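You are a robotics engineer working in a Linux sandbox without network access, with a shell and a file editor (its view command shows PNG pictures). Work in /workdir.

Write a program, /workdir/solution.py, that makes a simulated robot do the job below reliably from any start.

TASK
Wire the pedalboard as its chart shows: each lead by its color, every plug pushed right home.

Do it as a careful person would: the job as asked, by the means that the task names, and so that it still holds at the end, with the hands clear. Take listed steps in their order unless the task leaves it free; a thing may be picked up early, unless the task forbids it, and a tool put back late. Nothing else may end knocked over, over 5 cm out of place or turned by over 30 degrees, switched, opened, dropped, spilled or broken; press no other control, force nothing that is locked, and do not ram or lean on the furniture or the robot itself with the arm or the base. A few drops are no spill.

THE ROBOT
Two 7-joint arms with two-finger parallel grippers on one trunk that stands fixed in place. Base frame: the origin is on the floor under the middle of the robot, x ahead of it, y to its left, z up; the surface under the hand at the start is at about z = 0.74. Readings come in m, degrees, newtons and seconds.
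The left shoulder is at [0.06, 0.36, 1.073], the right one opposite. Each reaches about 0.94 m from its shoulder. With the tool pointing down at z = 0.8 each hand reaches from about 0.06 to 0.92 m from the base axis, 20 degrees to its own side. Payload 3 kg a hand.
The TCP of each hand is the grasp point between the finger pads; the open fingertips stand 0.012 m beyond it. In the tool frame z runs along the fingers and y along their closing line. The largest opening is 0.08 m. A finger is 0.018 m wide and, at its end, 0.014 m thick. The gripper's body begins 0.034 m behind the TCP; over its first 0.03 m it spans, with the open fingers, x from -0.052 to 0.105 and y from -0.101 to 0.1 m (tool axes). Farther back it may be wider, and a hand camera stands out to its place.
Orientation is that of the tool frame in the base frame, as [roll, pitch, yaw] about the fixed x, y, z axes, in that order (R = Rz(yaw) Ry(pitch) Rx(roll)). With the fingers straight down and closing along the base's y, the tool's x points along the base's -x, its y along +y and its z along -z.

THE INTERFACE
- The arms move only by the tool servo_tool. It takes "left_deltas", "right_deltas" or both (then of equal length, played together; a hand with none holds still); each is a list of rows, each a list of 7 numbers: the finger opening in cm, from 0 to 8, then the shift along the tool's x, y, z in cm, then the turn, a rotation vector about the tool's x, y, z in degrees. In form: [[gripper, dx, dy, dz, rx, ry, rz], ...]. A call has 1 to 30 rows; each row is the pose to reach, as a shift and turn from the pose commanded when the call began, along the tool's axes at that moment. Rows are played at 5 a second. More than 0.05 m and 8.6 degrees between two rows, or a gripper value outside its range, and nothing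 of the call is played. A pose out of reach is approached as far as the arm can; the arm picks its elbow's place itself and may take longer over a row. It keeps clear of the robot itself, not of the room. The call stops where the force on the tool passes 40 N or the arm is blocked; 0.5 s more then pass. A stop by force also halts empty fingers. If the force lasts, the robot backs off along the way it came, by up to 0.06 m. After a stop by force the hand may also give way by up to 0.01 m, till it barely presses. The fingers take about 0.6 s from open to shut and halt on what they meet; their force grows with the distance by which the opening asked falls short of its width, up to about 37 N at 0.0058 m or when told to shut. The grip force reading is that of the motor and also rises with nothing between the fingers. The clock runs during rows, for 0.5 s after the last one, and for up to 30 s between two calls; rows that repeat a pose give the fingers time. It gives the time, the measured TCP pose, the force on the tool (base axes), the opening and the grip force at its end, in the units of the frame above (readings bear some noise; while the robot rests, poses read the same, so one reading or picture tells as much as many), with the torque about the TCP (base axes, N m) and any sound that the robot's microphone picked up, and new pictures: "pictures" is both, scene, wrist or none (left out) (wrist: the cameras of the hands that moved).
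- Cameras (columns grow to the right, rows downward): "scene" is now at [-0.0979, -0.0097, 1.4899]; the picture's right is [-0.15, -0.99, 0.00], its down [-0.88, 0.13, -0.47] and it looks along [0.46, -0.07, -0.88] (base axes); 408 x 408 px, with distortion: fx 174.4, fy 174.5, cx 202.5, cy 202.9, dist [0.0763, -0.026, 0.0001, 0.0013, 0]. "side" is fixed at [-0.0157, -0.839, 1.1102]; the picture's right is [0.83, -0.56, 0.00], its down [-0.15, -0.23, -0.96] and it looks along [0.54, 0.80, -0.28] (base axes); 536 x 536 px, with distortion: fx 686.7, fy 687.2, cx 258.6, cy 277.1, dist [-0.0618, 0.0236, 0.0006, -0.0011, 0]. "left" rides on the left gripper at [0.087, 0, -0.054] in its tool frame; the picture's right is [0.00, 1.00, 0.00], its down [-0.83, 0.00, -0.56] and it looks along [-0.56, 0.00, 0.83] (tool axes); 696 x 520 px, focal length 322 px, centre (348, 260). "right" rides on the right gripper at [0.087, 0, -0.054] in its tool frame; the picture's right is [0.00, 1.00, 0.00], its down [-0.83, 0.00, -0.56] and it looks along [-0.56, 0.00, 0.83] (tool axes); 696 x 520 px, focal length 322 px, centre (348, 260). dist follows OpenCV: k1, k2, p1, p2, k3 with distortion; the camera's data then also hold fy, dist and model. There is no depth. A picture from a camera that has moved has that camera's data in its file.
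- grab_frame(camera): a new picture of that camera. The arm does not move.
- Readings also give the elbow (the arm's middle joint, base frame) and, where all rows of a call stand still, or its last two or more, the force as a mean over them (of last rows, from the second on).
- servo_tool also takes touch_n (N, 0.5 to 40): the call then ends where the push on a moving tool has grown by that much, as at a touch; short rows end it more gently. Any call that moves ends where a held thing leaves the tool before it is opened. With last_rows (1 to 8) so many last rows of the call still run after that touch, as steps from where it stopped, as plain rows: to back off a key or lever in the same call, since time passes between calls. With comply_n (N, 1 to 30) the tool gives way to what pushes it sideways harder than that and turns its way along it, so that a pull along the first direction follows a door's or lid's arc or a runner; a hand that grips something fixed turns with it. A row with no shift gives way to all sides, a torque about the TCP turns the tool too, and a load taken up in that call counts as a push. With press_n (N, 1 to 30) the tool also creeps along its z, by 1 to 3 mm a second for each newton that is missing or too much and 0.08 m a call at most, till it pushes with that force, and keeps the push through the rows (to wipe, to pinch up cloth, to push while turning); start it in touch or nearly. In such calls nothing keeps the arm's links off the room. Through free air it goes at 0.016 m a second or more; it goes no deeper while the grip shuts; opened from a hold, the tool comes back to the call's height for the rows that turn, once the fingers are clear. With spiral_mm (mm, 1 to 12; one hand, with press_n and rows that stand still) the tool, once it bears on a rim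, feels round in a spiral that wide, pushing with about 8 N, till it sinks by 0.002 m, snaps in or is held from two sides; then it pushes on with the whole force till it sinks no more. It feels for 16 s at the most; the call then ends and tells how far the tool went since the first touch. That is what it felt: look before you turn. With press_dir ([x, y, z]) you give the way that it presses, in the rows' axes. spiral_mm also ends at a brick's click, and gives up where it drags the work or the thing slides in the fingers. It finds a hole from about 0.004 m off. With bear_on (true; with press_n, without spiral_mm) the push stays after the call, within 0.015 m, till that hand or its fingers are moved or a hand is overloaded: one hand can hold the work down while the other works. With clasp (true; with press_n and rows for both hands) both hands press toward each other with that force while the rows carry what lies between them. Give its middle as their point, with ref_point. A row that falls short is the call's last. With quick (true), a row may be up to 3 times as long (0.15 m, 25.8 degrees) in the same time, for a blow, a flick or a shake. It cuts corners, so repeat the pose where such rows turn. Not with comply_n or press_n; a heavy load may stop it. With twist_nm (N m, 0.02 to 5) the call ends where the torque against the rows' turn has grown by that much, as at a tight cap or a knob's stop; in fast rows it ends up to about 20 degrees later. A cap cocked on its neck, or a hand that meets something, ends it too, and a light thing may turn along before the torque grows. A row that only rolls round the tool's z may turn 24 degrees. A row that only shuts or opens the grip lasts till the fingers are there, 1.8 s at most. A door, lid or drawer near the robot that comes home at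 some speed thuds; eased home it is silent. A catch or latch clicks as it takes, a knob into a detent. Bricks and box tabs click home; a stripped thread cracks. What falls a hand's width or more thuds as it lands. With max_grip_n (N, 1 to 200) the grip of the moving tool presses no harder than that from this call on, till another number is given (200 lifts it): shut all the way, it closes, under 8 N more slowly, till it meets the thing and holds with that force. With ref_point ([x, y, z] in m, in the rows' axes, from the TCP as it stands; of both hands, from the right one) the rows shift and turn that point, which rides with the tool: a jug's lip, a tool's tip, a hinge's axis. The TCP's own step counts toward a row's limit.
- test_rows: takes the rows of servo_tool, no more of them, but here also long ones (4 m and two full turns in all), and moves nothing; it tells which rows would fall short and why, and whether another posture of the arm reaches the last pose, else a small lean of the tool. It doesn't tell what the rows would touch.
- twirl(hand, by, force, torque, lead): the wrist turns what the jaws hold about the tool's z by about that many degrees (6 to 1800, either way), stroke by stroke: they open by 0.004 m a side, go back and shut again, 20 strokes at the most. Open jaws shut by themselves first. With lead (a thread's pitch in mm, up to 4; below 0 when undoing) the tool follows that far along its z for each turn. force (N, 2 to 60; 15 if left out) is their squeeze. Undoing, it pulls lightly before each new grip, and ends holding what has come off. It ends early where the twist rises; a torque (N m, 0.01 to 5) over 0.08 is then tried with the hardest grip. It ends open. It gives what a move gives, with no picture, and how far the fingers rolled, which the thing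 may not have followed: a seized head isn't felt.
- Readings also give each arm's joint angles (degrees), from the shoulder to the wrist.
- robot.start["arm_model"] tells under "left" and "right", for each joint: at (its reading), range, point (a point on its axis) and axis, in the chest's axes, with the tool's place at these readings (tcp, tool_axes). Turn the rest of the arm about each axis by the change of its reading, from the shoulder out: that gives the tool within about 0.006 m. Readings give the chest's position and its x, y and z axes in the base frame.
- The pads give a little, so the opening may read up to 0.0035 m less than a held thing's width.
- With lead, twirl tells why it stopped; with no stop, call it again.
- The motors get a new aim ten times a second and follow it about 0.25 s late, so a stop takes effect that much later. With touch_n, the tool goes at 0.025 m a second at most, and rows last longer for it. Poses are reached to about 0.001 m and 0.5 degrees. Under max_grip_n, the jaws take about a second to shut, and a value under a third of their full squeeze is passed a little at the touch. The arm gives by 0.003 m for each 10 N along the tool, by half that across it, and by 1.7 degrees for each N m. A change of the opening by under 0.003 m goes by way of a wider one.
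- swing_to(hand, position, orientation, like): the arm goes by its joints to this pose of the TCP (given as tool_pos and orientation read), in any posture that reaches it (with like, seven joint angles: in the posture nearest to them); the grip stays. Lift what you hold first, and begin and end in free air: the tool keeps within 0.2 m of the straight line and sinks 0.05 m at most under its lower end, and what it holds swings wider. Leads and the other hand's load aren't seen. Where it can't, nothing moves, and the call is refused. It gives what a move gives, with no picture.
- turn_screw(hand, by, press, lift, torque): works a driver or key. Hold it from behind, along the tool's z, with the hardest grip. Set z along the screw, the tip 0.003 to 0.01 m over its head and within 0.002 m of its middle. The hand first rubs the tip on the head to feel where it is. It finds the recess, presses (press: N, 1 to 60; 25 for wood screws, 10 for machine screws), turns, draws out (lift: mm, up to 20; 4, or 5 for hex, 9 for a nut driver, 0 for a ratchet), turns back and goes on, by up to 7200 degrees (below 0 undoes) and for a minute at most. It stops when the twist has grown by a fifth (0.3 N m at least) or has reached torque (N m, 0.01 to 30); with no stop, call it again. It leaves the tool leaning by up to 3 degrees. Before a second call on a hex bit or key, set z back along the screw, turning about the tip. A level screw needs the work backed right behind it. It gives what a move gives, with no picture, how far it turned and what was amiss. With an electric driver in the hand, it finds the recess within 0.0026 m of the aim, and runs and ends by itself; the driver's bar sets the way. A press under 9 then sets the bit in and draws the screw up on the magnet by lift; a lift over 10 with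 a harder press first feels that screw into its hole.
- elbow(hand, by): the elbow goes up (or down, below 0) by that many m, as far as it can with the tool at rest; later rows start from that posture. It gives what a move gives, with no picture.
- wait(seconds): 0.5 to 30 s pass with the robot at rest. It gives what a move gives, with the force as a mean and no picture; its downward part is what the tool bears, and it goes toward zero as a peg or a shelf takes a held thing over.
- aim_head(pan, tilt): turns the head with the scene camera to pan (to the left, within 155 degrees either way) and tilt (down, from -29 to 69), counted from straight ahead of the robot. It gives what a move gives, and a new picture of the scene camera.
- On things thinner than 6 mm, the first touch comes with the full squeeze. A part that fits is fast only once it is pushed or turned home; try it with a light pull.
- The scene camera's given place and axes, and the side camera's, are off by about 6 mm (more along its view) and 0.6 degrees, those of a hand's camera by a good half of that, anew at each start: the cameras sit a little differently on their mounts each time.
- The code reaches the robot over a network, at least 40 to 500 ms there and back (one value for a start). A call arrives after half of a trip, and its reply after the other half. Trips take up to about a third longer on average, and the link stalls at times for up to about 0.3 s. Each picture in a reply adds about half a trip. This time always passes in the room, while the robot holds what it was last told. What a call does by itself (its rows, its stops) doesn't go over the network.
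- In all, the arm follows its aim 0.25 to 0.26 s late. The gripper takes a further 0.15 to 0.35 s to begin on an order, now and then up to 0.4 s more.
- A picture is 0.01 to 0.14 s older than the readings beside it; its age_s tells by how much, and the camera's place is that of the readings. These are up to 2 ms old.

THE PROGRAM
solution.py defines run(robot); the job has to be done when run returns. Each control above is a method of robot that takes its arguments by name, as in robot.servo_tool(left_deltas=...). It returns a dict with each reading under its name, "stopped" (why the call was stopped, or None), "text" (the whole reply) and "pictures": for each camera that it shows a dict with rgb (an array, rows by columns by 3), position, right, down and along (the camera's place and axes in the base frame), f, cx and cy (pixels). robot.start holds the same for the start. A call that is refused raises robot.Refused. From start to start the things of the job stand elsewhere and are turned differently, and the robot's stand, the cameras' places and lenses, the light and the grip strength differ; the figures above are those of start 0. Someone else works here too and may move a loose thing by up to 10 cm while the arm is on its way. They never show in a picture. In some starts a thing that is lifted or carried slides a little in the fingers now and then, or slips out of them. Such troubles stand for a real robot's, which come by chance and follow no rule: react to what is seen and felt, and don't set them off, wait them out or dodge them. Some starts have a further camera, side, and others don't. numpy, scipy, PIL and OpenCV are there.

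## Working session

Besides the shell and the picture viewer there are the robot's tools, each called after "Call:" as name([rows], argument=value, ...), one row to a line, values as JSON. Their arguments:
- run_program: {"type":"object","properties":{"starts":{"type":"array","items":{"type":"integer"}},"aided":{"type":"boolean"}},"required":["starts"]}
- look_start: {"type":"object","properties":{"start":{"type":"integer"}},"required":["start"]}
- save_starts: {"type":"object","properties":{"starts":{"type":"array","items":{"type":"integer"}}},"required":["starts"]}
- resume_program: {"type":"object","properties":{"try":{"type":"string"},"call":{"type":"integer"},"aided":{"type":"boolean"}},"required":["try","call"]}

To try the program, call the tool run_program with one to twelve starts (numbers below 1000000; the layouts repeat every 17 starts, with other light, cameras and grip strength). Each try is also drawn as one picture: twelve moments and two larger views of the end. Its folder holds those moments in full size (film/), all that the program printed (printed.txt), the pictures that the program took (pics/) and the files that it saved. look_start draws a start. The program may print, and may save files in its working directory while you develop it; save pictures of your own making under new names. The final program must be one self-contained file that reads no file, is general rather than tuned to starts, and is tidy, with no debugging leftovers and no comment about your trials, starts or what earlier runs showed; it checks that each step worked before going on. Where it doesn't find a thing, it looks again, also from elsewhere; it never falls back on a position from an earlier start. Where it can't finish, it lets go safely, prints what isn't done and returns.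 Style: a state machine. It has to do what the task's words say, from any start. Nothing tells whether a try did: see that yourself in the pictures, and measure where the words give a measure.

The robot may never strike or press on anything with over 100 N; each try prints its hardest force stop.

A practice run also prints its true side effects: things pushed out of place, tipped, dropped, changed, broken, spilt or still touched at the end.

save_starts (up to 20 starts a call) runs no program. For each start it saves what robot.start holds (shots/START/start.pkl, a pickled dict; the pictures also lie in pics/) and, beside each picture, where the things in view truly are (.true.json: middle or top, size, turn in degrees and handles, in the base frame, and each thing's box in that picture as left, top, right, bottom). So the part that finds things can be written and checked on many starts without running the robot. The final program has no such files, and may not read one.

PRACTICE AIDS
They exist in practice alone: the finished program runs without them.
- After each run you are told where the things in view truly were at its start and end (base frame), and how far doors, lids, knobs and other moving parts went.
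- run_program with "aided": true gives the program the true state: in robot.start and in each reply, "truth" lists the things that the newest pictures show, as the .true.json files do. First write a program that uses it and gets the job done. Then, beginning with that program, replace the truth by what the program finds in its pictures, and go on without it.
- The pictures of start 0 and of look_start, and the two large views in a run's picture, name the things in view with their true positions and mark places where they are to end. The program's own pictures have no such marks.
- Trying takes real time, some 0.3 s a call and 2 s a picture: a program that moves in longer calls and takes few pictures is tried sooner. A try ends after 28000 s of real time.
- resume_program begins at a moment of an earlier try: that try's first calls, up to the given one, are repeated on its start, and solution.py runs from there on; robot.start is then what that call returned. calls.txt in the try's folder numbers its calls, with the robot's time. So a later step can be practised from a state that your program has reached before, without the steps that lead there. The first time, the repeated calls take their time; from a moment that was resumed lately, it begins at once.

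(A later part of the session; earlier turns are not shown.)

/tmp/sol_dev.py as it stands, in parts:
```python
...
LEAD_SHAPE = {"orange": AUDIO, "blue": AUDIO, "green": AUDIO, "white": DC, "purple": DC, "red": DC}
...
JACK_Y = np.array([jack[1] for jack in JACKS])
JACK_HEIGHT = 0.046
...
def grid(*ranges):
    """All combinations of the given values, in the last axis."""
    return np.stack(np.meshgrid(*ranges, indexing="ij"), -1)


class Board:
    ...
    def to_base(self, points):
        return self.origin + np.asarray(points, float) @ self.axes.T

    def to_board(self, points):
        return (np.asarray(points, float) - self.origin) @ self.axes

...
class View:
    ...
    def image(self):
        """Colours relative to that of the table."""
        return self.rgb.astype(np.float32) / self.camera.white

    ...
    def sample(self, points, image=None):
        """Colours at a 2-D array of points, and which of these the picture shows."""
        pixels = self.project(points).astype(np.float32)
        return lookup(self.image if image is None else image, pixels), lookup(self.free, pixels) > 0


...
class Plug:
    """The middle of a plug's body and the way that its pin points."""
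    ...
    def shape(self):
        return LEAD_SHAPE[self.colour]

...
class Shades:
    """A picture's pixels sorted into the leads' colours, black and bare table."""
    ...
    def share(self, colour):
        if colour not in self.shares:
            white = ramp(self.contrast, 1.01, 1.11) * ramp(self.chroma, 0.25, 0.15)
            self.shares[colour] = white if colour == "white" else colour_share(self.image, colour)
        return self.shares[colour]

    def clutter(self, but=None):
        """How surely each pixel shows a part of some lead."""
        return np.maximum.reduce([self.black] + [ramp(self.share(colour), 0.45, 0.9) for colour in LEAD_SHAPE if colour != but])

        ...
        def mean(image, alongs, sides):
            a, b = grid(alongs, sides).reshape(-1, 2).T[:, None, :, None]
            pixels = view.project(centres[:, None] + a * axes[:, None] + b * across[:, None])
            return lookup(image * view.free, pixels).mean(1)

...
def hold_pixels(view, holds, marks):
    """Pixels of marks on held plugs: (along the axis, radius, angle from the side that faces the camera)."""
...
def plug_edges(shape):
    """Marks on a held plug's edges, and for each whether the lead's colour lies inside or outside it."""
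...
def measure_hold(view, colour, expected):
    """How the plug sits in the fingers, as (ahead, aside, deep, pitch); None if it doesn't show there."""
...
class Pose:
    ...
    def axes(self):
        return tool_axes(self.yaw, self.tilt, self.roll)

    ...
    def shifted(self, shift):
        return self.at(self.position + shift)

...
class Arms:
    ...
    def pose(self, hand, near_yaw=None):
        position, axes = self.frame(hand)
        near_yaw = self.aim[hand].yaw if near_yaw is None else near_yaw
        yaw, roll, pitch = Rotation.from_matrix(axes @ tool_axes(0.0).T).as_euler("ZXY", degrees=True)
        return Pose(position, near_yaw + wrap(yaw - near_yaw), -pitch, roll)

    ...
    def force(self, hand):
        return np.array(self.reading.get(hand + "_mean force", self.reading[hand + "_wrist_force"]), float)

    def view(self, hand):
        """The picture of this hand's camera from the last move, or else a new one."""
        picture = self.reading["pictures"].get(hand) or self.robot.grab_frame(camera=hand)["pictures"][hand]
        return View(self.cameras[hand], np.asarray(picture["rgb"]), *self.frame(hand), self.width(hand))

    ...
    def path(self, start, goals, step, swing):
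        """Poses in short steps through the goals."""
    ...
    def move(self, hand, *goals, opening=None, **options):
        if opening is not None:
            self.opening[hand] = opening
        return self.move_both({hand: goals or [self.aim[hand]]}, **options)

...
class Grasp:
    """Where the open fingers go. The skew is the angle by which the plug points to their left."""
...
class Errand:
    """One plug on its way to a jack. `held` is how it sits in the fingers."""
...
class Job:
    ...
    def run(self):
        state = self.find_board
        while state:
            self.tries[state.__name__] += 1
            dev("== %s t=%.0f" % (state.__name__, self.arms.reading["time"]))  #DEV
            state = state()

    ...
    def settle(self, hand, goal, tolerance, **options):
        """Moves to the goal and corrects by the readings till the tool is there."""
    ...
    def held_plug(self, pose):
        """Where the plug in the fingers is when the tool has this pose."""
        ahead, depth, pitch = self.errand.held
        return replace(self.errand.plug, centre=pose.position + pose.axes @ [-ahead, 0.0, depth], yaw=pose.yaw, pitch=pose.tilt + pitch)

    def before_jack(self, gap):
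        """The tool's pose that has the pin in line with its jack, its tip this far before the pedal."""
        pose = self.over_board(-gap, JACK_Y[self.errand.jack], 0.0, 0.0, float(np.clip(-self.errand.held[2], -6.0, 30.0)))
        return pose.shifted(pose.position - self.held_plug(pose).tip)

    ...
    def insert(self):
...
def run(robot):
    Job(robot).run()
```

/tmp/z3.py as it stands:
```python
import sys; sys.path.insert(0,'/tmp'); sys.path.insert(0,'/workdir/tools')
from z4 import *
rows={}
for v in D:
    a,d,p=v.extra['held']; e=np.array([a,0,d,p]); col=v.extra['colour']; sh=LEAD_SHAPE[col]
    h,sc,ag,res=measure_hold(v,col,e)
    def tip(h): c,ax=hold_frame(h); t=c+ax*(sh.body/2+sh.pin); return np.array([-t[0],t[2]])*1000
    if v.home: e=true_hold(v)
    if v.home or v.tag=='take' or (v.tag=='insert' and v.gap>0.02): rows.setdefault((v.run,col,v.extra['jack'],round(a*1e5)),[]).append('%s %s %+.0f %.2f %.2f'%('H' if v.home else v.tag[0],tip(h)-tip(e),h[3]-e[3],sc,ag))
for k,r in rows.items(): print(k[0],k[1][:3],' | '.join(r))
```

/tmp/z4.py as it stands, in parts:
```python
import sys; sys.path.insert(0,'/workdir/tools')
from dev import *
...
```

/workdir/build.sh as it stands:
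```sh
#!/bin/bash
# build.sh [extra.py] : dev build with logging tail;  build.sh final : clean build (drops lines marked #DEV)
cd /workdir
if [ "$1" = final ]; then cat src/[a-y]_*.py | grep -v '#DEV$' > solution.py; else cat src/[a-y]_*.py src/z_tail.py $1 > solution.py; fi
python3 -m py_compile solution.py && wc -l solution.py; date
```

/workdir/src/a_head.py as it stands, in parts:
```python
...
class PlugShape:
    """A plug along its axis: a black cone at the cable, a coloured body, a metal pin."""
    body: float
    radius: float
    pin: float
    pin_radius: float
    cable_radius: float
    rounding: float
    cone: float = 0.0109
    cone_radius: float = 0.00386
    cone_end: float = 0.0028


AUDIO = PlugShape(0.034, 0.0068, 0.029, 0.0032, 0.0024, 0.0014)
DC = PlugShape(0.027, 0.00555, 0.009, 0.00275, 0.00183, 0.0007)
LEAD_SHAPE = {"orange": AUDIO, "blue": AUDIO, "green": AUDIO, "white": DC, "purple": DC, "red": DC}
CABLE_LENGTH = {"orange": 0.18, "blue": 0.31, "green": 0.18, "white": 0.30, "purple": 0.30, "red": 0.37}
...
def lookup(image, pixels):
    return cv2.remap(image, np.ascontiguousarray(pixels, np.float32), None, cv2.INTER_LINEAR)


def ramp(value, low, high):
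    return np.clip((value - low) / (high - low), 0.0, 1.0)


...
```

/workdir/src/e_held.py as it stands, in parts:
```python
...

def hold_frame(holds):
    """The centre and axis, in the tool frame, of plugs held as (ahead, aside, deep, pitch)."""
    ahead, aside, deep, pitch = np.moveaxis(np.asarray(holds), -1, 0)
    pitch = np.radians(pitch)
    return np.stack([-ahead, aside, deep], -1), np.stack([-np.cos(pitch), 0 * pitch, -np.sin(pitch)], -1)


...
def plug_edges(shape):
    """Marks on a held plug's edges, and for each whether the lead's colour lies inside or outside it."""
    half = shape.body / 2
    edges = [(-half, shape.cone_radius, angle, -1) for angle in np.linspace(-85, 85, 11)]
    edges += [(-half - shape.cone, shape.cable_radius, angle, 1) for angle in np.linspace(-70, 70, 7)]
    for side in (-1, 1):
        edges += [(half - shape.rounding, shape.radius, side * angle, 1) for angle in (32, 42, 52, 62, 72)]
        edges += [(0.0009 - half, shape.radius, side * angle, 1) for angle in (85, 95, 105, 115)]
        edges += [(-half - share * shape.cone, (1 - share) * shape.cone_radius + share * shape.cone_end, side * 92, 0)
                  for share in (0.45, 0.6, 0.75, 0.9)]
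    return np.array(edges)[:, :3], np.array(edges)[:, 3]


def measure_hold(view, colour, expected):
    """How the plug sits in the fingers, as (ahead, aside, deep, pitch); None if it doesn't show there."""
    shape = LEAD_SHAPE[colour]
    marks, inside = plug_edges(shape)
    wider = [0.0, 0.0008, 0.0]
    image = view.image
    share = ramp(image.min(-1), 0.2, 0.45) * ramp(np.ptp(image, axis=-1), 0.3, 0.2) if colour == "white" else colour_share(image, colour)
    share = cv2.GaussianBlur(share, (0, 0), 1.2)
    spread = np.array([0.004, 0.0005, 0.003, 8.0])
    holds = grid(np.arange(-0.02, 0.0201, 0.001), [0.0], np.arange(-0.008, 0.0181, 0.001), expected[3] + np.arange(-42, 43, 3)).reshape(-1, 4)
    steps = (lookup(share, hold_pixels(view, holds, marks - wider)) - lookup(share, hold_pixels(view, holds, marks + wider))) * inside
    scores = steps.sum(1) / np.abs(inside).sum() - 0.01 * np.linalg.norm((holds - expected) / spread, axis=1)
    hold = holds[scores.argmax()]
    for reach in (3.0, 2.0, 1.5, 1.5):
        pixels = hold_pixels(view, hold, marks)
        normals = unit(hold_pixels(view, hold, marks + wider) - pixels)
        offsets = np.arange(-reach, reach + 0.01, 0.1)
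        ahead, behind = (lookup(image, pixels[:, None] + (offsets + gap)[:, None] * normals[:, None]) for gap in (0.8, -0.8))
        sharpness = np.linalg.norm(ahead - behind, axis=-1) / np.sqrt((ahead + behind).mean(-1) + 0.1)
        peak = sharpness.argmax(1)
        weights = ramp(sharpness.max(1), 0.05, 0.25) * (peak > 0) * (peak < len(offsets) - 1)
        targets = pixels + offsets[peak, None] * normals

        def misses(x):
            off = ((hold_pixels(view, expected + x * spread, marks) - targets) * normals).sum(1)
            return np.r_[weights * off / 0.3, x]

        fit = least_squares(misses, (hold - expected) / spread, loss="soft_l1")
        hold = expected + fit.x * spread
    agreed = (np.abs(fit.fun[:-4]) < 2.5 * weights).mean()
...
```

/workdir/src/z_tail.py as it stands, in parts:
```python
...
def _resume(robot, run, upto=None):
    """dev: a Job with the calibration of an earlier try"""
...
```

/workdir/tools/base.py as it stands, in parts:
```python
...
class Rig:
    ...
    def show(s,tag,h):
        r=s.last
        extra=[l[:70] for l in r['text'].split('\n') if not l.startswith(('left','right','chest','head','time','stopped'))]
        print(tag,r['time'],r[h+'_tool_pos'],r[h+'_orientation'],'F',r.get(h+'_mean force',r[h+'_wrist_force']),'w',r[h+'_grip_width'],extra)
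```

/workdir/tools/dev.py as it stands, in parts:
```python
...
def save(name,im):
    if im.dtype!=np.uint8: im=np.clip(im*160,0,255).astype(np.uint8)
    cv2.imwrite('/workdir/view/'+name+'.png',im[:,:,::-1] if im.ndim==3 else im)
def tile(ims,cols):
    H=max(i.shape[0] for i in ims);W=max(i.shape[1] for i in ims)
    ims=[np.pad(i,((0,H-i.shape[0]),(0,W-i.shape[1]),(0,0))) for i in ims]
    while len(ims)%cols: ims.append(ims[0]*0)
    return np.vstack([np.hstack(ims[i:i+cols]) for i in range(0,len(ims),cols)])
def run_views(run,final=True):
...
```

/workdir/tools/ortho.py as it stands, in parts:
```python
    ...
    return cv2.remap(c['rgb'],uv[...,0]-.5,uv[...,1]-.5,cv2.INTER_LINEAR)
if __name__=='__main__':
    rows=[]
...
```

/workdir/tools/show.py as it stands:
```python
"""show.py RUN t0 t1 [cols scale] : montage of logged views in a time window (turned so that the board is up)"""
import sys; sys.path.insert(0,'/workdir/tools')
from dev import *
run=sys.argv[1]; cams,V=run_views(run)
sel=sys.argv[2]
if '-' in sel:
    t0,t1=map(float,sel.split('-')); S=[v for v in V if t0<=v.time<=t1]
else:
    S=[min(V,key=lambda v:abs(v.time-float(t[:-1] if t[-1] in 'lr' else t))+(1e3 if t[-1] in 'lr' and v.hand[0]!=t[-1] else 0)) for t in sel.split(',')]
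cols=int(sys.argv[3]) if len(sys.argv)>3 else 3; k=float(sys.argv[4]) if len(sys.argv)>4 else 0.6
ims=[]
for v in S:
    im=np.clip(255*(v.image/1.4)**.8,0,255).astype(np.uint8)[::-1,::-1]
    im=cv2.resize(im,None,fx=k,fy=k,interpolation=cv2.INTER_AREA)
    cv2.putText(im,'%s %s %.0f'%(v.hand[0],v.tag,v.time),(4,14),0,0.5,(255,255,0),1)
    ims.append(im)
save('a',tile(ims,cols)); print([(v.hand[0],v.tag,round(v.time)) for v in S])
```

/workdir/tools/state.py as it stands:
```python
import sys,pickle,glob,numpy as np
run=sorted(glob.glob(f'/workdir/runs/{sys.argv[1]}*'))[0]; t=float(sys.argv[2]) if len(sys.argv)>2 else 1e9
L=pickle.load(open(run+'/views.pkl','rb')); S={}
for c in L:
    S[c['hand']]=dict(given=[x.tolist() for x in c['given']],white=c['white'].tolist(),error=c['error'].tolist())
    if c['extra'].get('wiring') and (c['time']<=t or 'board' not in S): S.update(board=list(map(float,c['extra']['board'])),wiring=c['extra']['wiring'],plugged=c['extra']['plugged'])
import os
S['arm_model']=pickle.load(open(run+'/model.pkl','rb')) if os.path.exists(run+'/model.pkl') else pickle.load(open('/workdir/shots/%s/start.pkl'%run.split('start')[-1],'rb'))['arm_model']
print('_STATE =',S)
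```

```bash
cd /workdir && python3 - <<'EOF'
p='src/a_head.py'; s=open(p).read()
s=s.replace('''    cable_radius: float
    rounding: float
    cone: float = 0.0109
    cone_radius: float = 0.00386
    cone_end: float = 0.0028


AUDIO = PlugShape(0.034, 0.0068, 0.029, 0.0032, 0.0024, 0.0014)
DC = PlugShape(0.027, 0.00555, 0.009, 0.00275, 0.00183, 0.0007)
''','''    cable_radius: float
    rounding: float
    cone: float = 0.0109
    cone_radius: float = 0.00403


AUDIO = PlugShape(0.034, 0.0067, 0.029, 0.0032, 0.00223, 0.00135)
DC = PlugShape(0.027, 0.00547, 0.009, 0.00275, 0.00162, 0.0007)
''')
open(p,'w').write(s)
p='src/e_held.py'; s=open(p).read()
s=s.replace("0.0009 - half","1.2 * shape.rounding - half").replace("share * shape.cone_end","share * (shape.cable_radius + 0.00075)")
s=s.replace('''        ahead, behind = (lookup(image, pixels[:, None] + (offsets + gap)[:, None] * normals[:, None]) for gap in (0.8, -0.8))
        sharpness = np.linalg.norm(ahead - behind, axis=-1) / np.sqrt((ahead + behind).mean(-1) + 0.1)
        peak = sharpness.argmax(1)
        weights = ramp(sharpness.max(1), 0.05, 0.25) * (peak > 0) * (peak < len(offsets) - 1)
''','''        outer, inner = (lookup(light, pixels[:, None] + (offsets + gap)[:, None] * normals[:, None]) for gap in (0.8, -0.8))
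        peak = np.linalg.norm(outer - inner, axis=-1).argmax(1)
        step = np.linalg.norm(outer ** (1 / GAMMA) - inner ** (1 / GAMMA), axis=-1)[np.arange(len(peak)), peak]
        weights = ramp(step, 0.03, 0.15) * (peak > 0) * (peak < len(offsets) - 1)
''').replace("    image = view.image\n","    image = view.image\n    light = image ** GAMMA\n").replace("def hold_frame","GAMMA = 2.2\n\n\ndef hold_frame").replace("[0.004, 0.0005, 0.003, 8.0]","[0.002, 0.0005, 0.0015, 3.0]").replace("0.01 * np.linalg","0.006 * np.linalg")
open(p,'w').write(s)
EOF
python3 /tmp/z3.py
```

```text
0 gre t [6.2 4.2] -0 0.38 0.66
0 pur t [ 4.9 -0.1] -3 0.58 0.57
0 pur t [-0.6 -0.3] -0 0.84 0.82 | i [ 0.6 -0.1] +1 0.73 0.80 | H [-0.7 -0.8] +1 0.84 0.91
0 pur t [-0.1  0. ] -0 0.78 0.73 | i [ 0.  -0.6] +1 0.83 0.82 | H [-0.4 -0.7] -1 0.70 0.82
0 red t [0.6 0. ] +1 0.69 0.80
0 red t [-0.2 -0.1] -0 0.80 0.91 | i [ 0.1 -0.6] +1 0.79 0.93 | H [ 0.8 -0.5] +0 0.74 0.86
3 pur t [8.  2.5] +3 0.52 0.73
3 gre t [ 0.6 -0.4] +1 0.84 0.91 | i [ 1.  -1.3] +2 0.72 0.91 | H [ 0.4 -0.5] +0 0.69 0.93
3 gre t [-23.   31.8] -38 0.50 0.55 | i [-10.2  13. ] -17 0.35 0.43
3 pur t [-0.6 -0.7] +1 0.80 0.95 | i [ 0.2 -0.9] +2 0.79 0.95 | H [ 3.  -0.6] +1 0.72 0.91
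3 red t [ 0.4 -0.1] +0 0.77 0.98
3 red t [ 0.4 -0.9] +1 0.75 0.98 | i [ 0.3 -1.2] +1 0.74 0.98 | H [3.5 0.4] -3 0.75 0.84
4 red t [ 0.5 -0.2] -1 0.76 0.93
4 pur t [1.4 3.7] -5 0.35 0.43
4 gre t [0.4 0.3] -0 0.73 0.84 | i [ 0.6 -0.5] +0 0.70 0.86 | H [-1.  -0.6] -0 0.64 0.95
4 gre t [ 1.1 -3. ] +3 0.83 0.93
7 pur t [ 1.6 -0.4] +1 0.82 0.86
7 red t [ 0.9 -0.5] +3 0.60 0.70
7 red t [-0.4  1. ] -2 0.77 0.93 | i [-0.2  0.8] -1 0.77 1.00 | H [ 0.  -0.8] +0 0.71 0.86
7 red t [-0.9 -7.1] +2 0.71 0.75 | i [-0.9 -6.7] +2 0.69 0.77
7 red t [0.1 0.2] +0 0.79 0.95 | i [ 0.7 -0. ] +1 0.78 0.93 | H [ 0.5 -0.4] +0 0.77 0.93
7 gre t [0.3 0.7] -0 0.65 0.89 | i [-0.  -0.6] +1 0.69 0.91 | H [-0.  -0.8] -0 0.59 0.95
7 gre t [ 0.4 -1.5] +1 0.68 0.77 | i [ 0.2 -2.1] +2 0.63 0.86 | H [ 0.2 -0.5] -0 0.63 0.89
10 pur t [-0.  -0.6] +1 0.75 0.89 | i [-0.2 -1.3] +2 0.75 0.95 | H [-0.7 -0.8] +1 0.69 0.91
10 pur t [ 0.9 -2.4] +4 0.82 0.93
10 pur t [-1.4 -0.4] -1 0.73 0.80 | i [ 0.4 -0.3] +1 0.72 0.75 | H [ 0.  -0.7] +0 0.79 0.98
10 red t [-0.4 -1.1] +1 0.71 0.93 | i [-0.  -0.8] +1 0.71 0.93 | H [-0.4 -0.8] +1 0.68 0.95
10 red t [ 0.9 -0.1] +1 0.75 0.93
10 red t [0.2 0.3] -0 0.77 0.93 | i [ 0.1 -0.2] +0 0.73 0.98 | H [ 1.8 -0.8] +1 0.73 0.89
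11 blu t [-0.1 -0.6] -0 0.91 0.91 | i [ 0.  -1.3] +0 0.79 0.93 | H [0.7 0.5] -0 0.79 0.75
11 blu t [ 1.  -0.6] +1 0.80 0.91 | i [ 0.8 -1.4] +1 0.79 0.82 | H [ 0.6 -0.3] +0 0.80 0.93
11 whi t [0.4 0.2] +1 0.67 0.95 | i [0.2 0.1] +0 0.73 1.00 | H [ 1.4 -0.1] +0 0.67 0.86
11 whi t [8.6 0.3] -7 0.37 0.57
11 whi t [0.9 0.8] -1 0.63 0.89 | i [0.8 0.1] +0 0.63 1.00 | H [ 0.9 -0.5] +1 0.74 0.86
11 pur t [ 0.4 -0. ] -0 0.77 0.80 | i [ 0.2 -0.5] +0 0.82 1.00 | H [ 0.4 -0.5] -0 0.75 0.93
11 pur t [0.5 0.8] -3 0.75 0.66
```

```bash
cd /workdir && cat > /tmp/z7.py <<'EOF'
import sys; sys.path.insert(0,'/tmp'); sys.path.insert(0,'/workdir/tools')
from z4 import *
ims=[]
for v in D:
    a,d,p=v.extra['held']; e=np.array([a,0,d,p]); col=v.extra['colour']; sh=LEAD_SHAPE[col]
    if v.tag not in('take',): continue
    h,sc,ag,res=measure_hold(v,col,e)
    if ag<0.76:
        px=hold_pixels(v,h,plug_edges(sh)[0]); k=2.5
        x0,y0=347-45,150
        im=np.clip(255*(v.image[y0:y0+190,x0:x0+90]/1.0)**.6,0,255).astype(np.uint8)
        im=cv2.resize(im,None,fx=k,fy=k,interpolation=cv2.INTER_CUBIC)
        for q in (px-[x0,y0]+.5)*k: cv2.circle(im,(int(q[0]),int(q[1])),1,(0,255,255),-1)
        im=np.ascontiguousarray(im[::-1,::-1]); cv2.putText(im,'%d %.0f %.2f %.2f'%(v.run,v.time,sc,ag),(4,14),0,0.5,(255,255,0),1); ims.append(im)
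save('a',tile(ims,5))
EOF
python3 /tmp/z7.py
```

```text
(no output)
```

View /workdir/view/a.png

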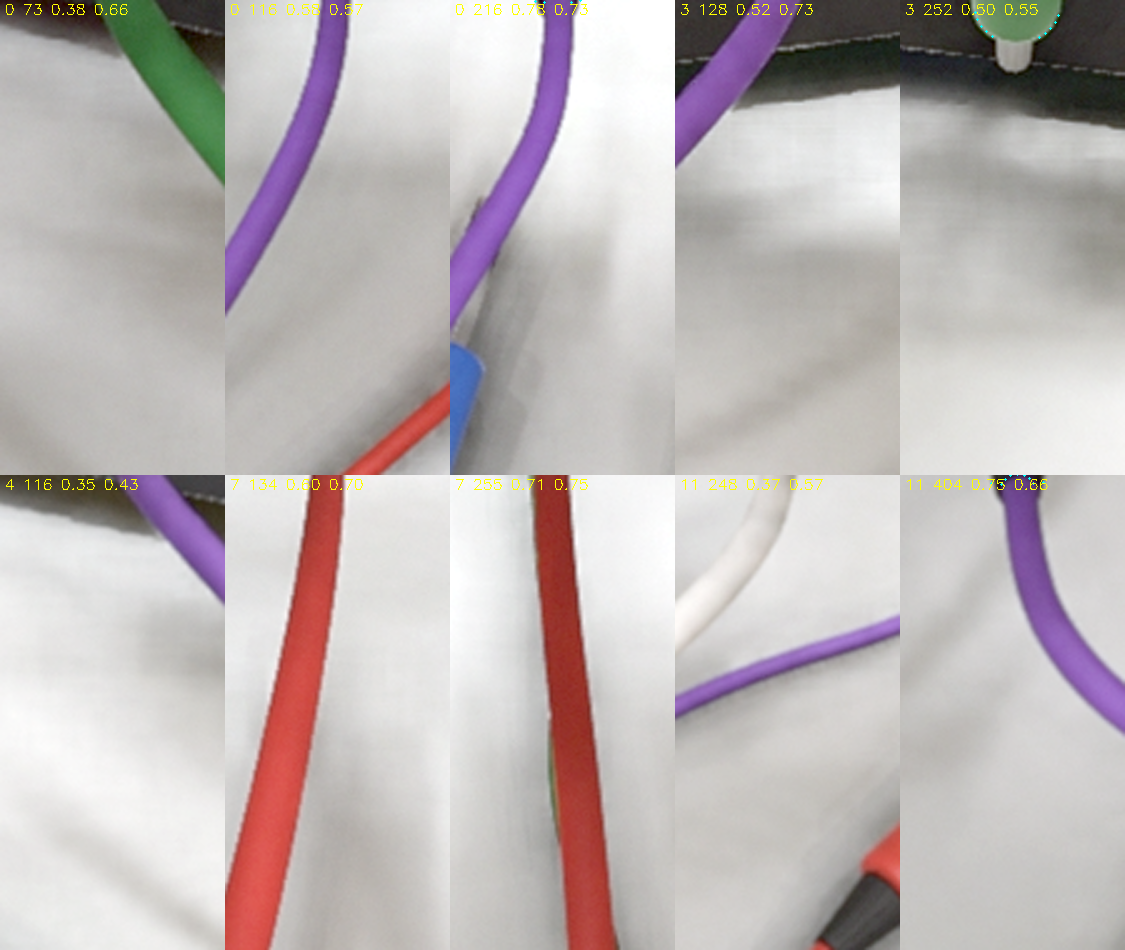

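```bash
cd /workdir && sed -i 's/x0,y0=347-45,150/x0,y0=347-45,315/; s/y0+190/y0+160/' /tmp/z7.py && python3 /tmp/z7.py
```

```text
(no output)
```

View /workdir/view/a.png

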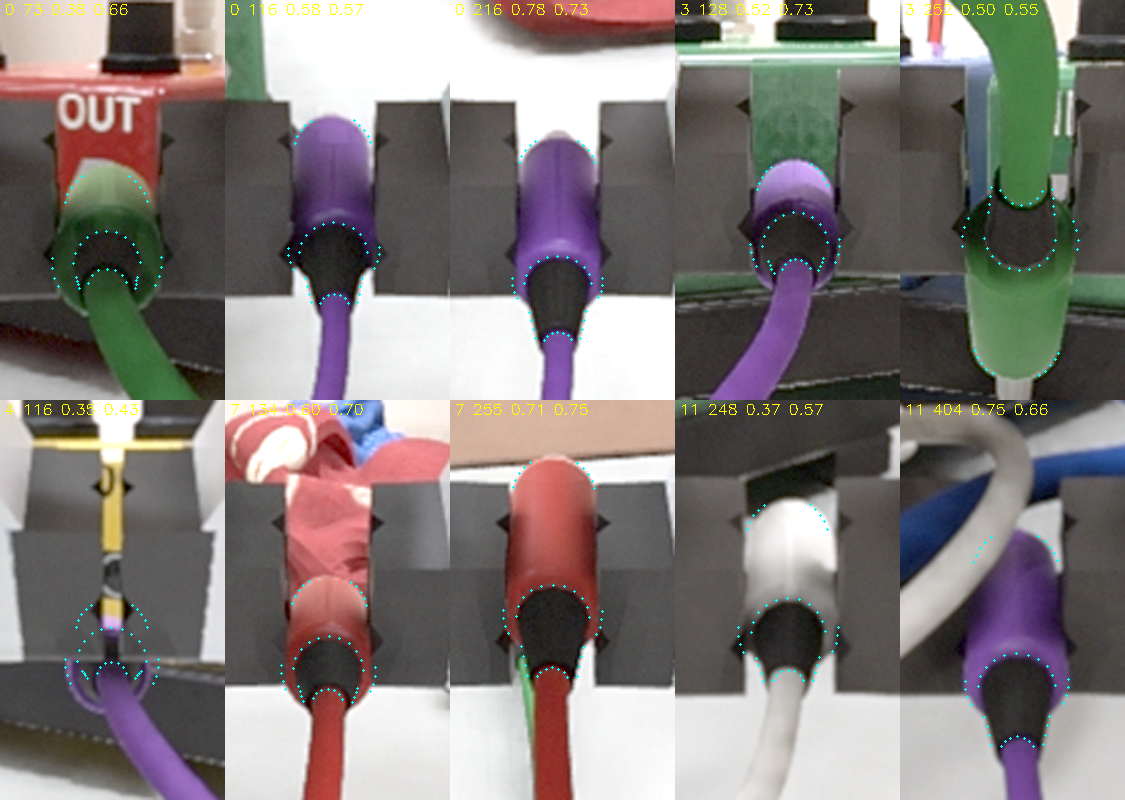

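```bash
cd /workdir && cat > tools/maps.py <<'EOF'
"""maps.py RUN [t0-t1] [cols] [mm per px]: top-down maps of the surveys of a run"""
import sys; sys.path.insert(0,'/workdir/tools')
from dev import *
def ortho(views,b,step=0.0014):
    pts=b.to_base(grid(np.arange(0.03,-0.30,-step),np.arange(0.38,-0.40,-step),[0.008-JACK_HEIGHT])[:,:,0])
    out=np.zeros(pts.shape,np.float32); best=np.full(pts.shape[:2],9.0)
    for v in views:
        im,ok=v.sample(pts,cv2.GaussianBlur(v.image,(0,0),0.5)); d=np.linalg.norm(pts-v.eye,axis=-1)+5*(~ok); m=d<best; out[m]=im[m]; best[m]=d[m]
    return np.clip(255*(out/1.45)**.85,0,255).astype(np.uint8)
def maps(run,t0=0,t1=1e9,step=0.0014):
    cams,V=run_views(run); G={}
    for v in V:
        if v.tag in('survey','finish','look_over','check') and t0<=v.time<=t1: G.setdefault(round(v.time),[]).append(v)
    ims=[]
    for t,g in G.items():
        im=ortho(g,Board(*g[0].extra['board']),step); cv2.putText(im,'%s %d'%(run.split('start')[-1],t),(4,im.shape[0]-6),0,0.5,(255,255,0),2); ims.append(im)
    return ims
if __name__=='__main__':
    t0,t1=map(float,sys.argv[2].split('-')) if len(sys.argv)>2 else (0,1e9)
    ims=[i for r in sys.argv[1].split(',') for i in maps(r,t0,t1,float(sys.argv[4])/1000 if len(sys.argv)>4 else 0.002)]
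    save('a',tile(ims,int(sys.argv[3]) if len(sys.argv)>3 else 4))
EOF
python3 tools/maps.py 011_start11,011_start10,011_start7 0-1000 4 2
```

```text
(no output)
```

View /workdir/view/a.png

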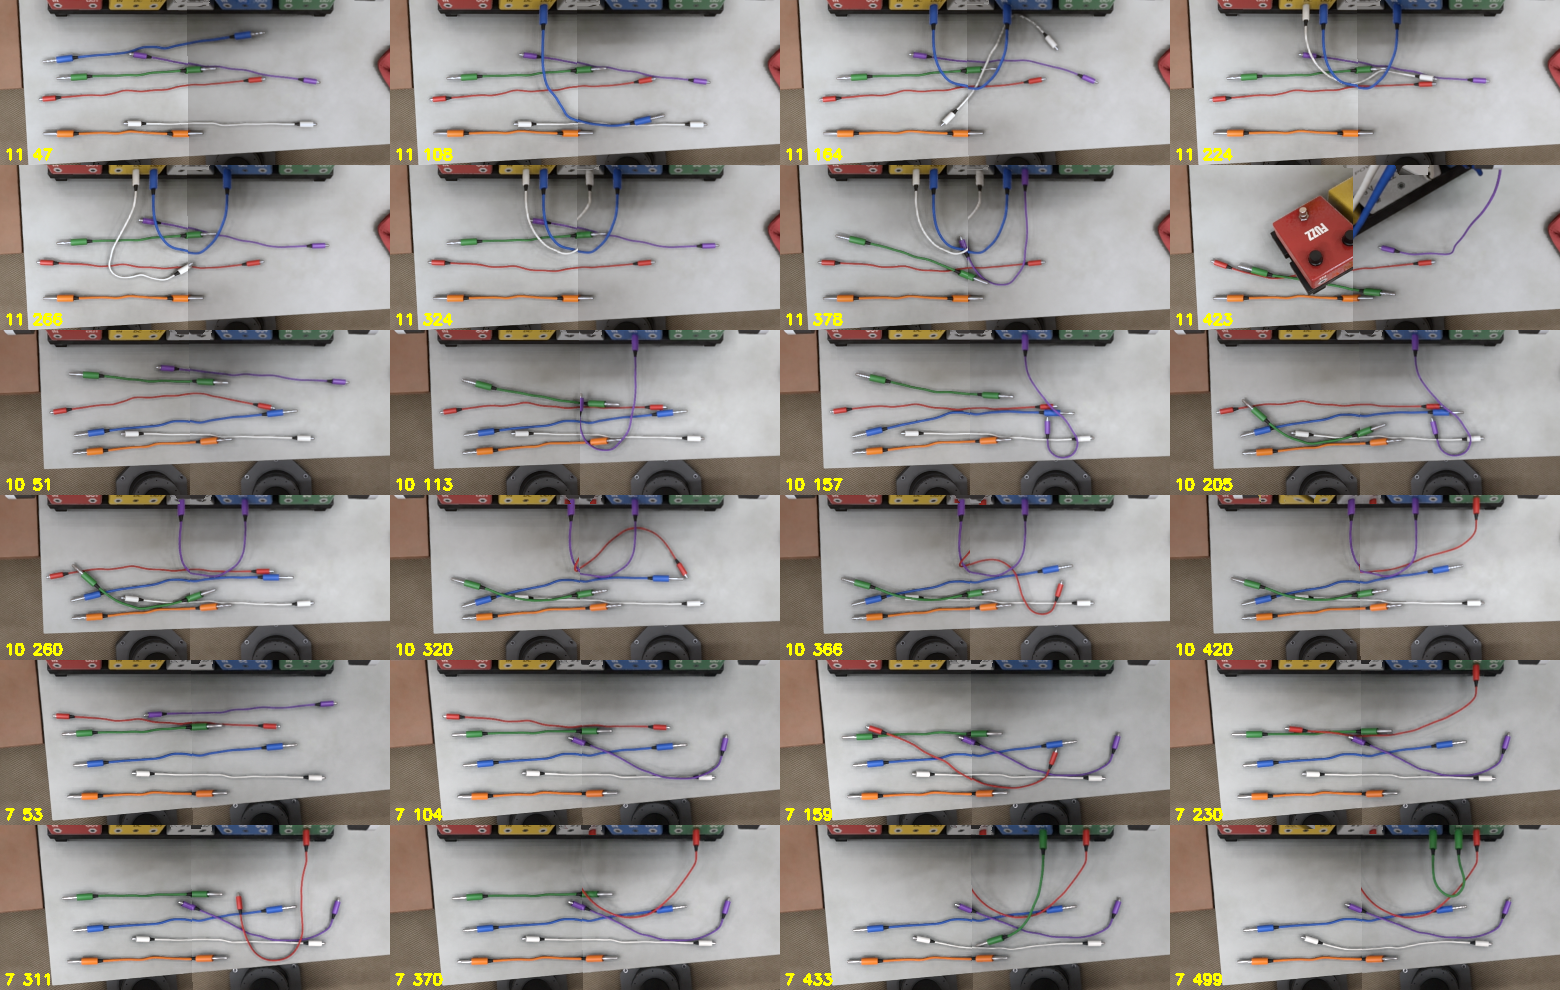

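```bash
cd /workdir
cat > /tmp/z8.py <<'EOF'
import sys; sys.path.insert(0,'/workdir/tools')
from dev import *
ims=[]
for run,t in (('011_start11',116),('011_start11',386),('011_start3',240),('011_start10',130)):
    cams,V=run_views(run); v=min([v for v in V if v.tag=='approach' and v.tcp[2]>.86],key=lambda v:abs(v.time-t))
    s=Shades(v,Board(*v.extra['board']),v.extra['plugged'])
    a=np.clip(255*(v.image/1.45)**.85,0,255).astype(np.uint8)
    b=(np.dstack([s.clutter(),s.share('white'),s.black])*255).astype(np.uint8)
    for im in (a,b): ims.append(np.ascontiguousarray(im[20:340,150:546][::-1,::-1]))
save('a',tile(ims,4))
EOF
python3 /tmp/z8.py
```

```text
(no output)
```

View /workdir/view/a.png

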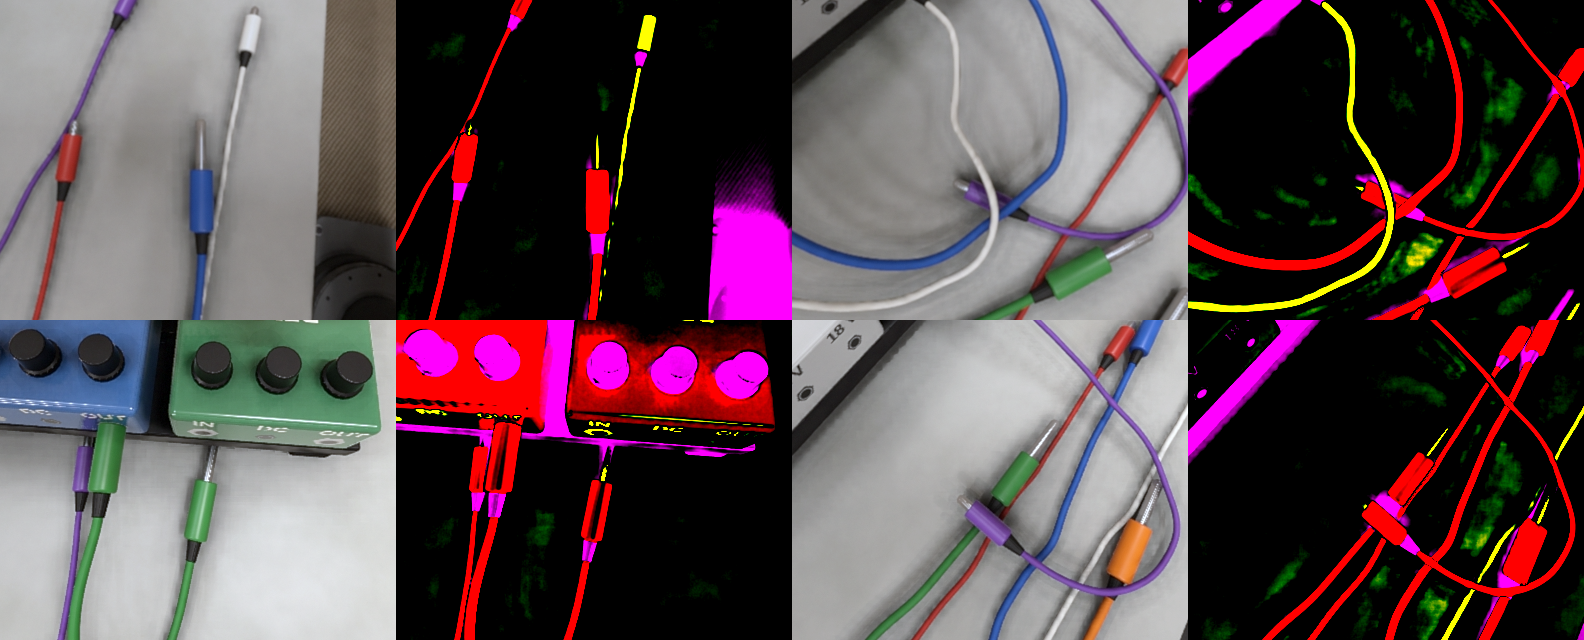

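```bash
cd /workdir && awk '$2>76 && $2<86 || $2>195 && $2<204' runs/011_start11/calls.txt
python3 tools/state.py 011_start11 82 > /tmp/state.py
cat /tmp/state.py > /tmp/exp.py; cat >> /tmp/exp.py <<'EOF'
LIMIT=7
def run(robot):
    j=_resume(robot,''); a=j.arms; hand='right'; a.opening[hand]=0.0
    t=robot.start['time']; colour,jack=('blue',4) if t<150 else ('white',3)
    plug=Plug(colour,np.zeros(3),0.0); e=j.errand=Errand(hand,Grasp(plug,a.aim[hand],0,0,0),jack,True)
    v=a.view(hand); h=measure_hold(v,colour,np.array([0.001,0,0.007,-4.0]))[0]; e.held=h[[0,2,3]]; n=j.board.axes[:,0]
    def tip(): return (j.board.to_board(j.held_plug(a.pose(hand)).tip)-[0,JACK_Y[jack],0])*1000
    for off,mode in (((0.003,0.0),'plain'),((0.0,0.002),'plain'),((0.0,-0.002),'plain'),((0.002,0.0),'plain'),((0.002,0.0025),'spiral'),((-0.003,-0.002),'spiral')):
        j.settle(hand,j.before_jack(0.005).shifted(j.board.axes@[0,*off]),0.0003,step=0.01)
        ok=a.move(hand,a.aim[hand].shifted(0.011*n),step=0.002,rest=2,touch_n=8.0)
        print(off,mode,ok,tip(),a.force(hand)@j.board.axes,a.reading['time'])
        if mode=='spiral':
            a.move(hand,rest=3,press_n=8.0,spiral_mm=5,press_dir=(a.aim[hand].axes.T@n).tolist())
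            print('  spiral',tip(),a.force(hand)@j.board.axes,a.reading['time'],a.heard,'|',a.reading['stopped'],'|',a.reading['text'][:500])
            a.aim[hand]=a.pose(hand)
        a.move(hand,a.aim[hand].shifted(-(tip()[0]/1000+0.012)*n),step=0.004,look=True)
        h=measure_hold(a.view(hand),colour,h)[0]; e.held=h[[0,2,3]]; print('   hold',h*[1000,1000,1000,1])
EOF
./build.sh /tmp/exp.py
```

```text
32 78.6 s servo_tool
33 79.5 s servo_tool
34 81.4 s servo_tool
35 83.0 s servo_tool
36 83.9 s servo_tool
37 84.9 s servo_tool
90 196.2 s servo_tool
91 197.8 s servo_tool
92 199.6 s servo_tool
93 201.1 s servo_tool
94 202.1 s servo_tool
95 203.1 s servo_tool
1377 solution.py
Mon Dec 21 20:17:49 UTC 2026
```

Call:
resume_program(try="011_start11", call=34)

```text
start 11: the program ran to its end; ended at 154 s after 39 calls; force stops 0; side effects: blue lead a is still touched; picture: runs/012_start11/film.png
truly, at the start (base frame, m): orange lead middle [0.405, 0.037, 0.744]; orange plug middle [0.411, 0.162, 0.747], turned -2.0 degrees; orange plug middle [0.397, -0.087, 0.747], turned 176.0 degrees; white lead middle [0.411, -0.158, 0.743]; white plug middle [0.423, 0.013, 0.745], turned 175.0 degrees; white plug middle [0.4, -0.329, 0.745], turned -3.0 degrees; blue lead middle [0.573, -0.034, 0.743]; blue plug middle [0.56, 0.155, 0.747], turned 140.0 degrees; blue plug middle [0.587, -0.223, 0.747], turned 146.0 degrees; red lead middle [0.489, -0.026, 0.743]; red plug middle [0.483, 0.18, 0.745], turned -179.0 degrees; red plug middle [0.496, -0.232, 0.745], turned 3.0 degrees; green lead middle [0.522, 0.004, 0.744]; green plug middle [0.522, 0.129, 0.747], turned 180.0 degrees; green plug middle [0.523, -0.121, 0.747], turned 0.0 degrees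; purple lead middle [0.523, -0.174, 0.743]
truly, at the end (base frame, m): orange lead middle [0.412, 0.037, 0.746]; orange plug middle [0.422, 0.161, 0.747], turned 177.0 degrees; orange plug middle [0.408, -0.087, 0.747], turned -3.0 degrees; white lead middle [0.411, -0.158, 0.743]; white plug middle [0.423, 0.013, 0.746], turned 175.0 degrees; white plug middle [0.4, -0.329, 0.745], turned -3.0 degrees; blue lead middle [0.438, -0.076, 0.76]; blue plug middle [0.588, -0.022, 0.786], turned 85.0 degrees; blue plug middle [0.421, -0.232, 0.747], turned -161.0 degrees; red lead middle [0.488, -0.026, 0.743]; red plug middle [0.482, 0.18, 0.746], turned 165.0 degrees; red plug middle [0.495, -0.232, 0.746], turned 38.0 degrees; green lead middle [0.522, 0.004, 0.744]; green plug middle [0.522, 0.129, 0.747], turned 180.0 degrees; green plug middle [0.523, -0.121, 0.747], turned 0.0 degrees; purple lead middle [0.521, -0.174, 0.743]
(0.003, 0.0) plain False [ 1.3  4.  -0.7] [-0.9  0.  -0.1] 89.0
   hold [-1.1  0.2  5.5 -3.1]
(0.0, 0.002) plain True [ 7.1 -0.4  0.5] [-1.1  1.3 -3.5] 98.7
   hold [-1.1  0.1  5.8 -4.4]
(0.0, -0.002) plain False [ 2.6  0.5 -1.7] [-1.2 -1.   0.9] 108.6
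   hold [-1.   0.2  5.8 -4.1]
(0.002, 0.0) plain True [ 5.6  0.1 -0.7] [-0.9 -2.4  0.7] 118.5
   hold [-1.1  0.2  5.8 -4.5]
(0.002, 0.0025) spiral False [1.1 3.6 3. ] [-1.2  0.1  0.1] 127.8
  spiral [19.6 -0.1 -1.2] [-5.9  0.   0. ] 135.2  | stopped in row 4 (right hand): it sank and bears again, or is held from two sides; the commanded pose is now the measured one | time: 135.2
left_tool_pos: [0.3999, 0.7, 1.0397]
left_orientation: [179.9, 0.1, 179.8]
left_wrist_force: [-0.7, 0.7, 0.3]
left_mean force: [0.0, 0.01, 0.06]
left_wrist_torque: [-0.01, 0.01, -0.03]
left_grip_width: 0.0803
left_finger_force: 0.0
left_joint angles: [-42.6, -9.4, -2.4, 134.2, -0.4, 55.0, -44.9]
left_elbow: [0.0787, 0.3839, 1.3998]
right_tool_pos: [0.6113, -0.023, 0.7914]
right_orientation: [179.9, 3.2, 177.1]
right_wrist_force: [-2.0, 0.5, -0.5]
right_mean force: [-5.86, 0.37, 0.01]
   hold [-1.2  0.1  5.6 -4. ]
(-0.003, -0.002) spiral False [ 1.2 -3.6 -2.6] [-2.  -0.1  0.8] 145.5
  spiral [19.3 -0.1 -0.6] [-5.4  0.5  0.4] 151.7  | stopped in row 4 (right hand): it sank and bears again, or is held from two sides; the commanded pose is now the measured one | time: 151.7
left_tool_pos: [0.3998, 0.7, 1.0396]
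left_orientation: [179.9, 0.1, 179.8]
left_wrist_force: [0.1, -0.3, -0.7]
left_mean force: [-0.06, 0.02, -0.02]
left_wrist_torque: [-0.01, 0.02, 0.0]
left_grip_width: 0.0803
left_finger_force: 0.1
left_joint angles: [-42.6, -9.4, -2.4, 134.2, -0.4, 55.0, -44.9]
left_elbow: [0.0787, 0.3839, 1.3998]
right_tool_pos: [0.611, -0.0231, 0.7915]
right_orientation: [-179.8, 3.2, 177.4]
right_wrist_force: [-1.4, 0.6, 1.0]
right_mean force: [-5.38, 0.83, 0.4
   hold [-1.4  0.1  5.3 -3.6]
```

Call:
resume_program(try="011_start11", call=92)

```text
start 11: the program ran to its end; ended at 267 s after 38 calls; force stops 0; side effects: white lead a is still touched; picture: runs/013_start11/film.png
truly, at the start (base frame, m): orange lead middle [0.405, 0.037, 0.744]; orange plug middle [0.411, 0.162, 0.747], turned -2.0 degrees; orange plug middle [0.397, -0.087, 0.747], turned 176.0 degrees; white lead middle [0.411, -0.158, 0.743]; white plug middle [0.423, 0.013, 0.745], turned 175.0 degrees; white plug middle [0.4, -0.329, 0.745], turned -3.0 degrees; blue lead middle [0.573, -0.034, 0.743]; blue plug middle [0.56, 0.155, 0.747], turned 140.0 degrees; blue plug middle [0.587, -0.223, 0.747], turned 146.0 degrees; red lead middle [0.489, -0.026, 0.743]; red plug middle [0.483, 0.18, 0.745], turned -179.0 degrees; red plug middle [0.496, -0.232, 0.745], turned 3.0 degrees; green lead middle [0.522, 0.004, 0.744]; green plug middle [0.522, 0.129, 0.747], turned 180.0 degrees; green plug middle [0.523, -0.121, 0.747], turned 0.0 degrees; purple lead middle [0.523, -0.174, 0.743]
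truly, at the end (base frame, m): orange lead middle [0.406, 0.037, 0.744]; orange plug middle [0.413, 0.162, 0.747], turned 176.0 degrees; orange plug middle [0.398, -0.087, 0.747], turned -3.0 degrees; white lead middle [0.516, -0.081, 0.752]; white plug middle [0.604, 0.008, 0.785], turned -82.0 degrees; white plug middle [0.503, -0.235, 0.748], turned 156.0 degrees; blue lead middle [0.527, -0.104, 0.774]; blue plug middle [0.631, -0.024, 0.786], turned 21.0 degrees; blue plug middle [0.62, -0.197, 0.786], turned -94.0 degrees; red lead middle [0.486, -0.026, 0.743]; red plug middle [0.482, 0.18, 0.746], turned 4.0 degrees; red plug middle [0.49, -0.232, 0.745], turned 178.0 degrees; green lead middle [0.522, 0.004, 0.744]; green plug middle [0.522, 0.129, 0.747], turned 180.0 degrees; green plug middle [0.523, -0.121, 0.747], turned 0.0 degrees; purple lead middle [0.523, -0.173, 0.743]
(0.003, 0.0) plain False [0.6 3.  0.7] [-1.4  0.4  0. ] 204.1
   hold [ 6.9  0.1  8.4 -2.9]
(0.0, 0.002) plain True [3.8 0.2 0.8] [-2.7 -2.  -1.5] 213.7
   hold [ 6.9  0.2  8.6 -3.5]
(0.0, -0.002) plain False [ 2.   0.7 -2.1] [-9.3 -3.3  3. ] 222.4
   hold [ 7.3  0.2  8.8 -3.5]
(0.002, 0.0) plain True [ 4.9  0.4 -0.6] [-3.7 -2.6 -0.5] 232.3
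   hold [ 7.7  0.2  9.  -2.2]
(0.002, 0.0025) spiral False [2.5 2.9 2.6] [-7.1 -0.8  2. ] 242.0
  spiral [10.2 -0.2  0.5] [-7.2  0.2  0.6] 250.2  | stopped in row 4 (right hand): it sank and bears again, or is held from two sides; the commanded pose is now the measured one | time: 250.2
left_tool_pos: [0.4, 0.7003, 1.0397]
left_orientation: [-179.8, 0.0, -180.0]
left_wrist_force: [-0.1, 0.1, 0.1]
left_mean force: [-0.04, 0.05, -0.04]
left_wrist_torque: [-0.02, -0.01, 0.01]
left_grip_width: 0.0803
left_finger_force: 0.0
left_joint angles: [-40.6, -9.2, -4.3, 133.9, -0.7, 55.4, -44.5]
left_elbow: [0.0777, 0.3859, 1.3998]
right_tool_pos: [0.6185, 0.0077, 0.7954]
right_orientation: [-179.9, 1.3, 177.2]
right_wrist_force: [-1.8, -0.2, -1.3]
right_mean force: [-7.22, 0.65
   hold [ 6.2  0.1  8.4 -5.1]
(-0.003, -0.002) spiral False [ 0.9 -3.1 -3.7] [-1.4  0.4  0.5] 260.2
  spiral [ 6.6 -0.1 -1. ] [-6.7 -1.   0.6] 264.9  | stopped in row 4 (right hand): it sank and bears again, or is held from two sides; the commanded pose is now the measured one | time: 264.9
left_tool_pos: [0.4, 0.7004, 1.0397]
left_orientation: [-179.8, 0.0, -180.0]
left_wrist_force: [-0.3, -0.7, -0.5]
left_mean force: [0.04, -0.04, -0.04]
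left_wrist_torque: [0.02, 0.0, -0.02]
left_grip_width: 0.0803
left_finger_force: 0.0
left_joint angles: [-40.6, -9.2, -4.3, 133.9, -0.8, 55.4, -44.5]
left_elbow: [0.0777, 0.3859, 1.3998]
right_tool_pos: [0.6159, 0.0082, 0.7924]
right_orientation: [179.9, 5.4, 176.7]
right_wrist_force: [-0.9, 0.6, -0.5]
right_mean force: [-6.79, -0.63,
   hold [ 7.3  0.1  8.9 -1.6]
```

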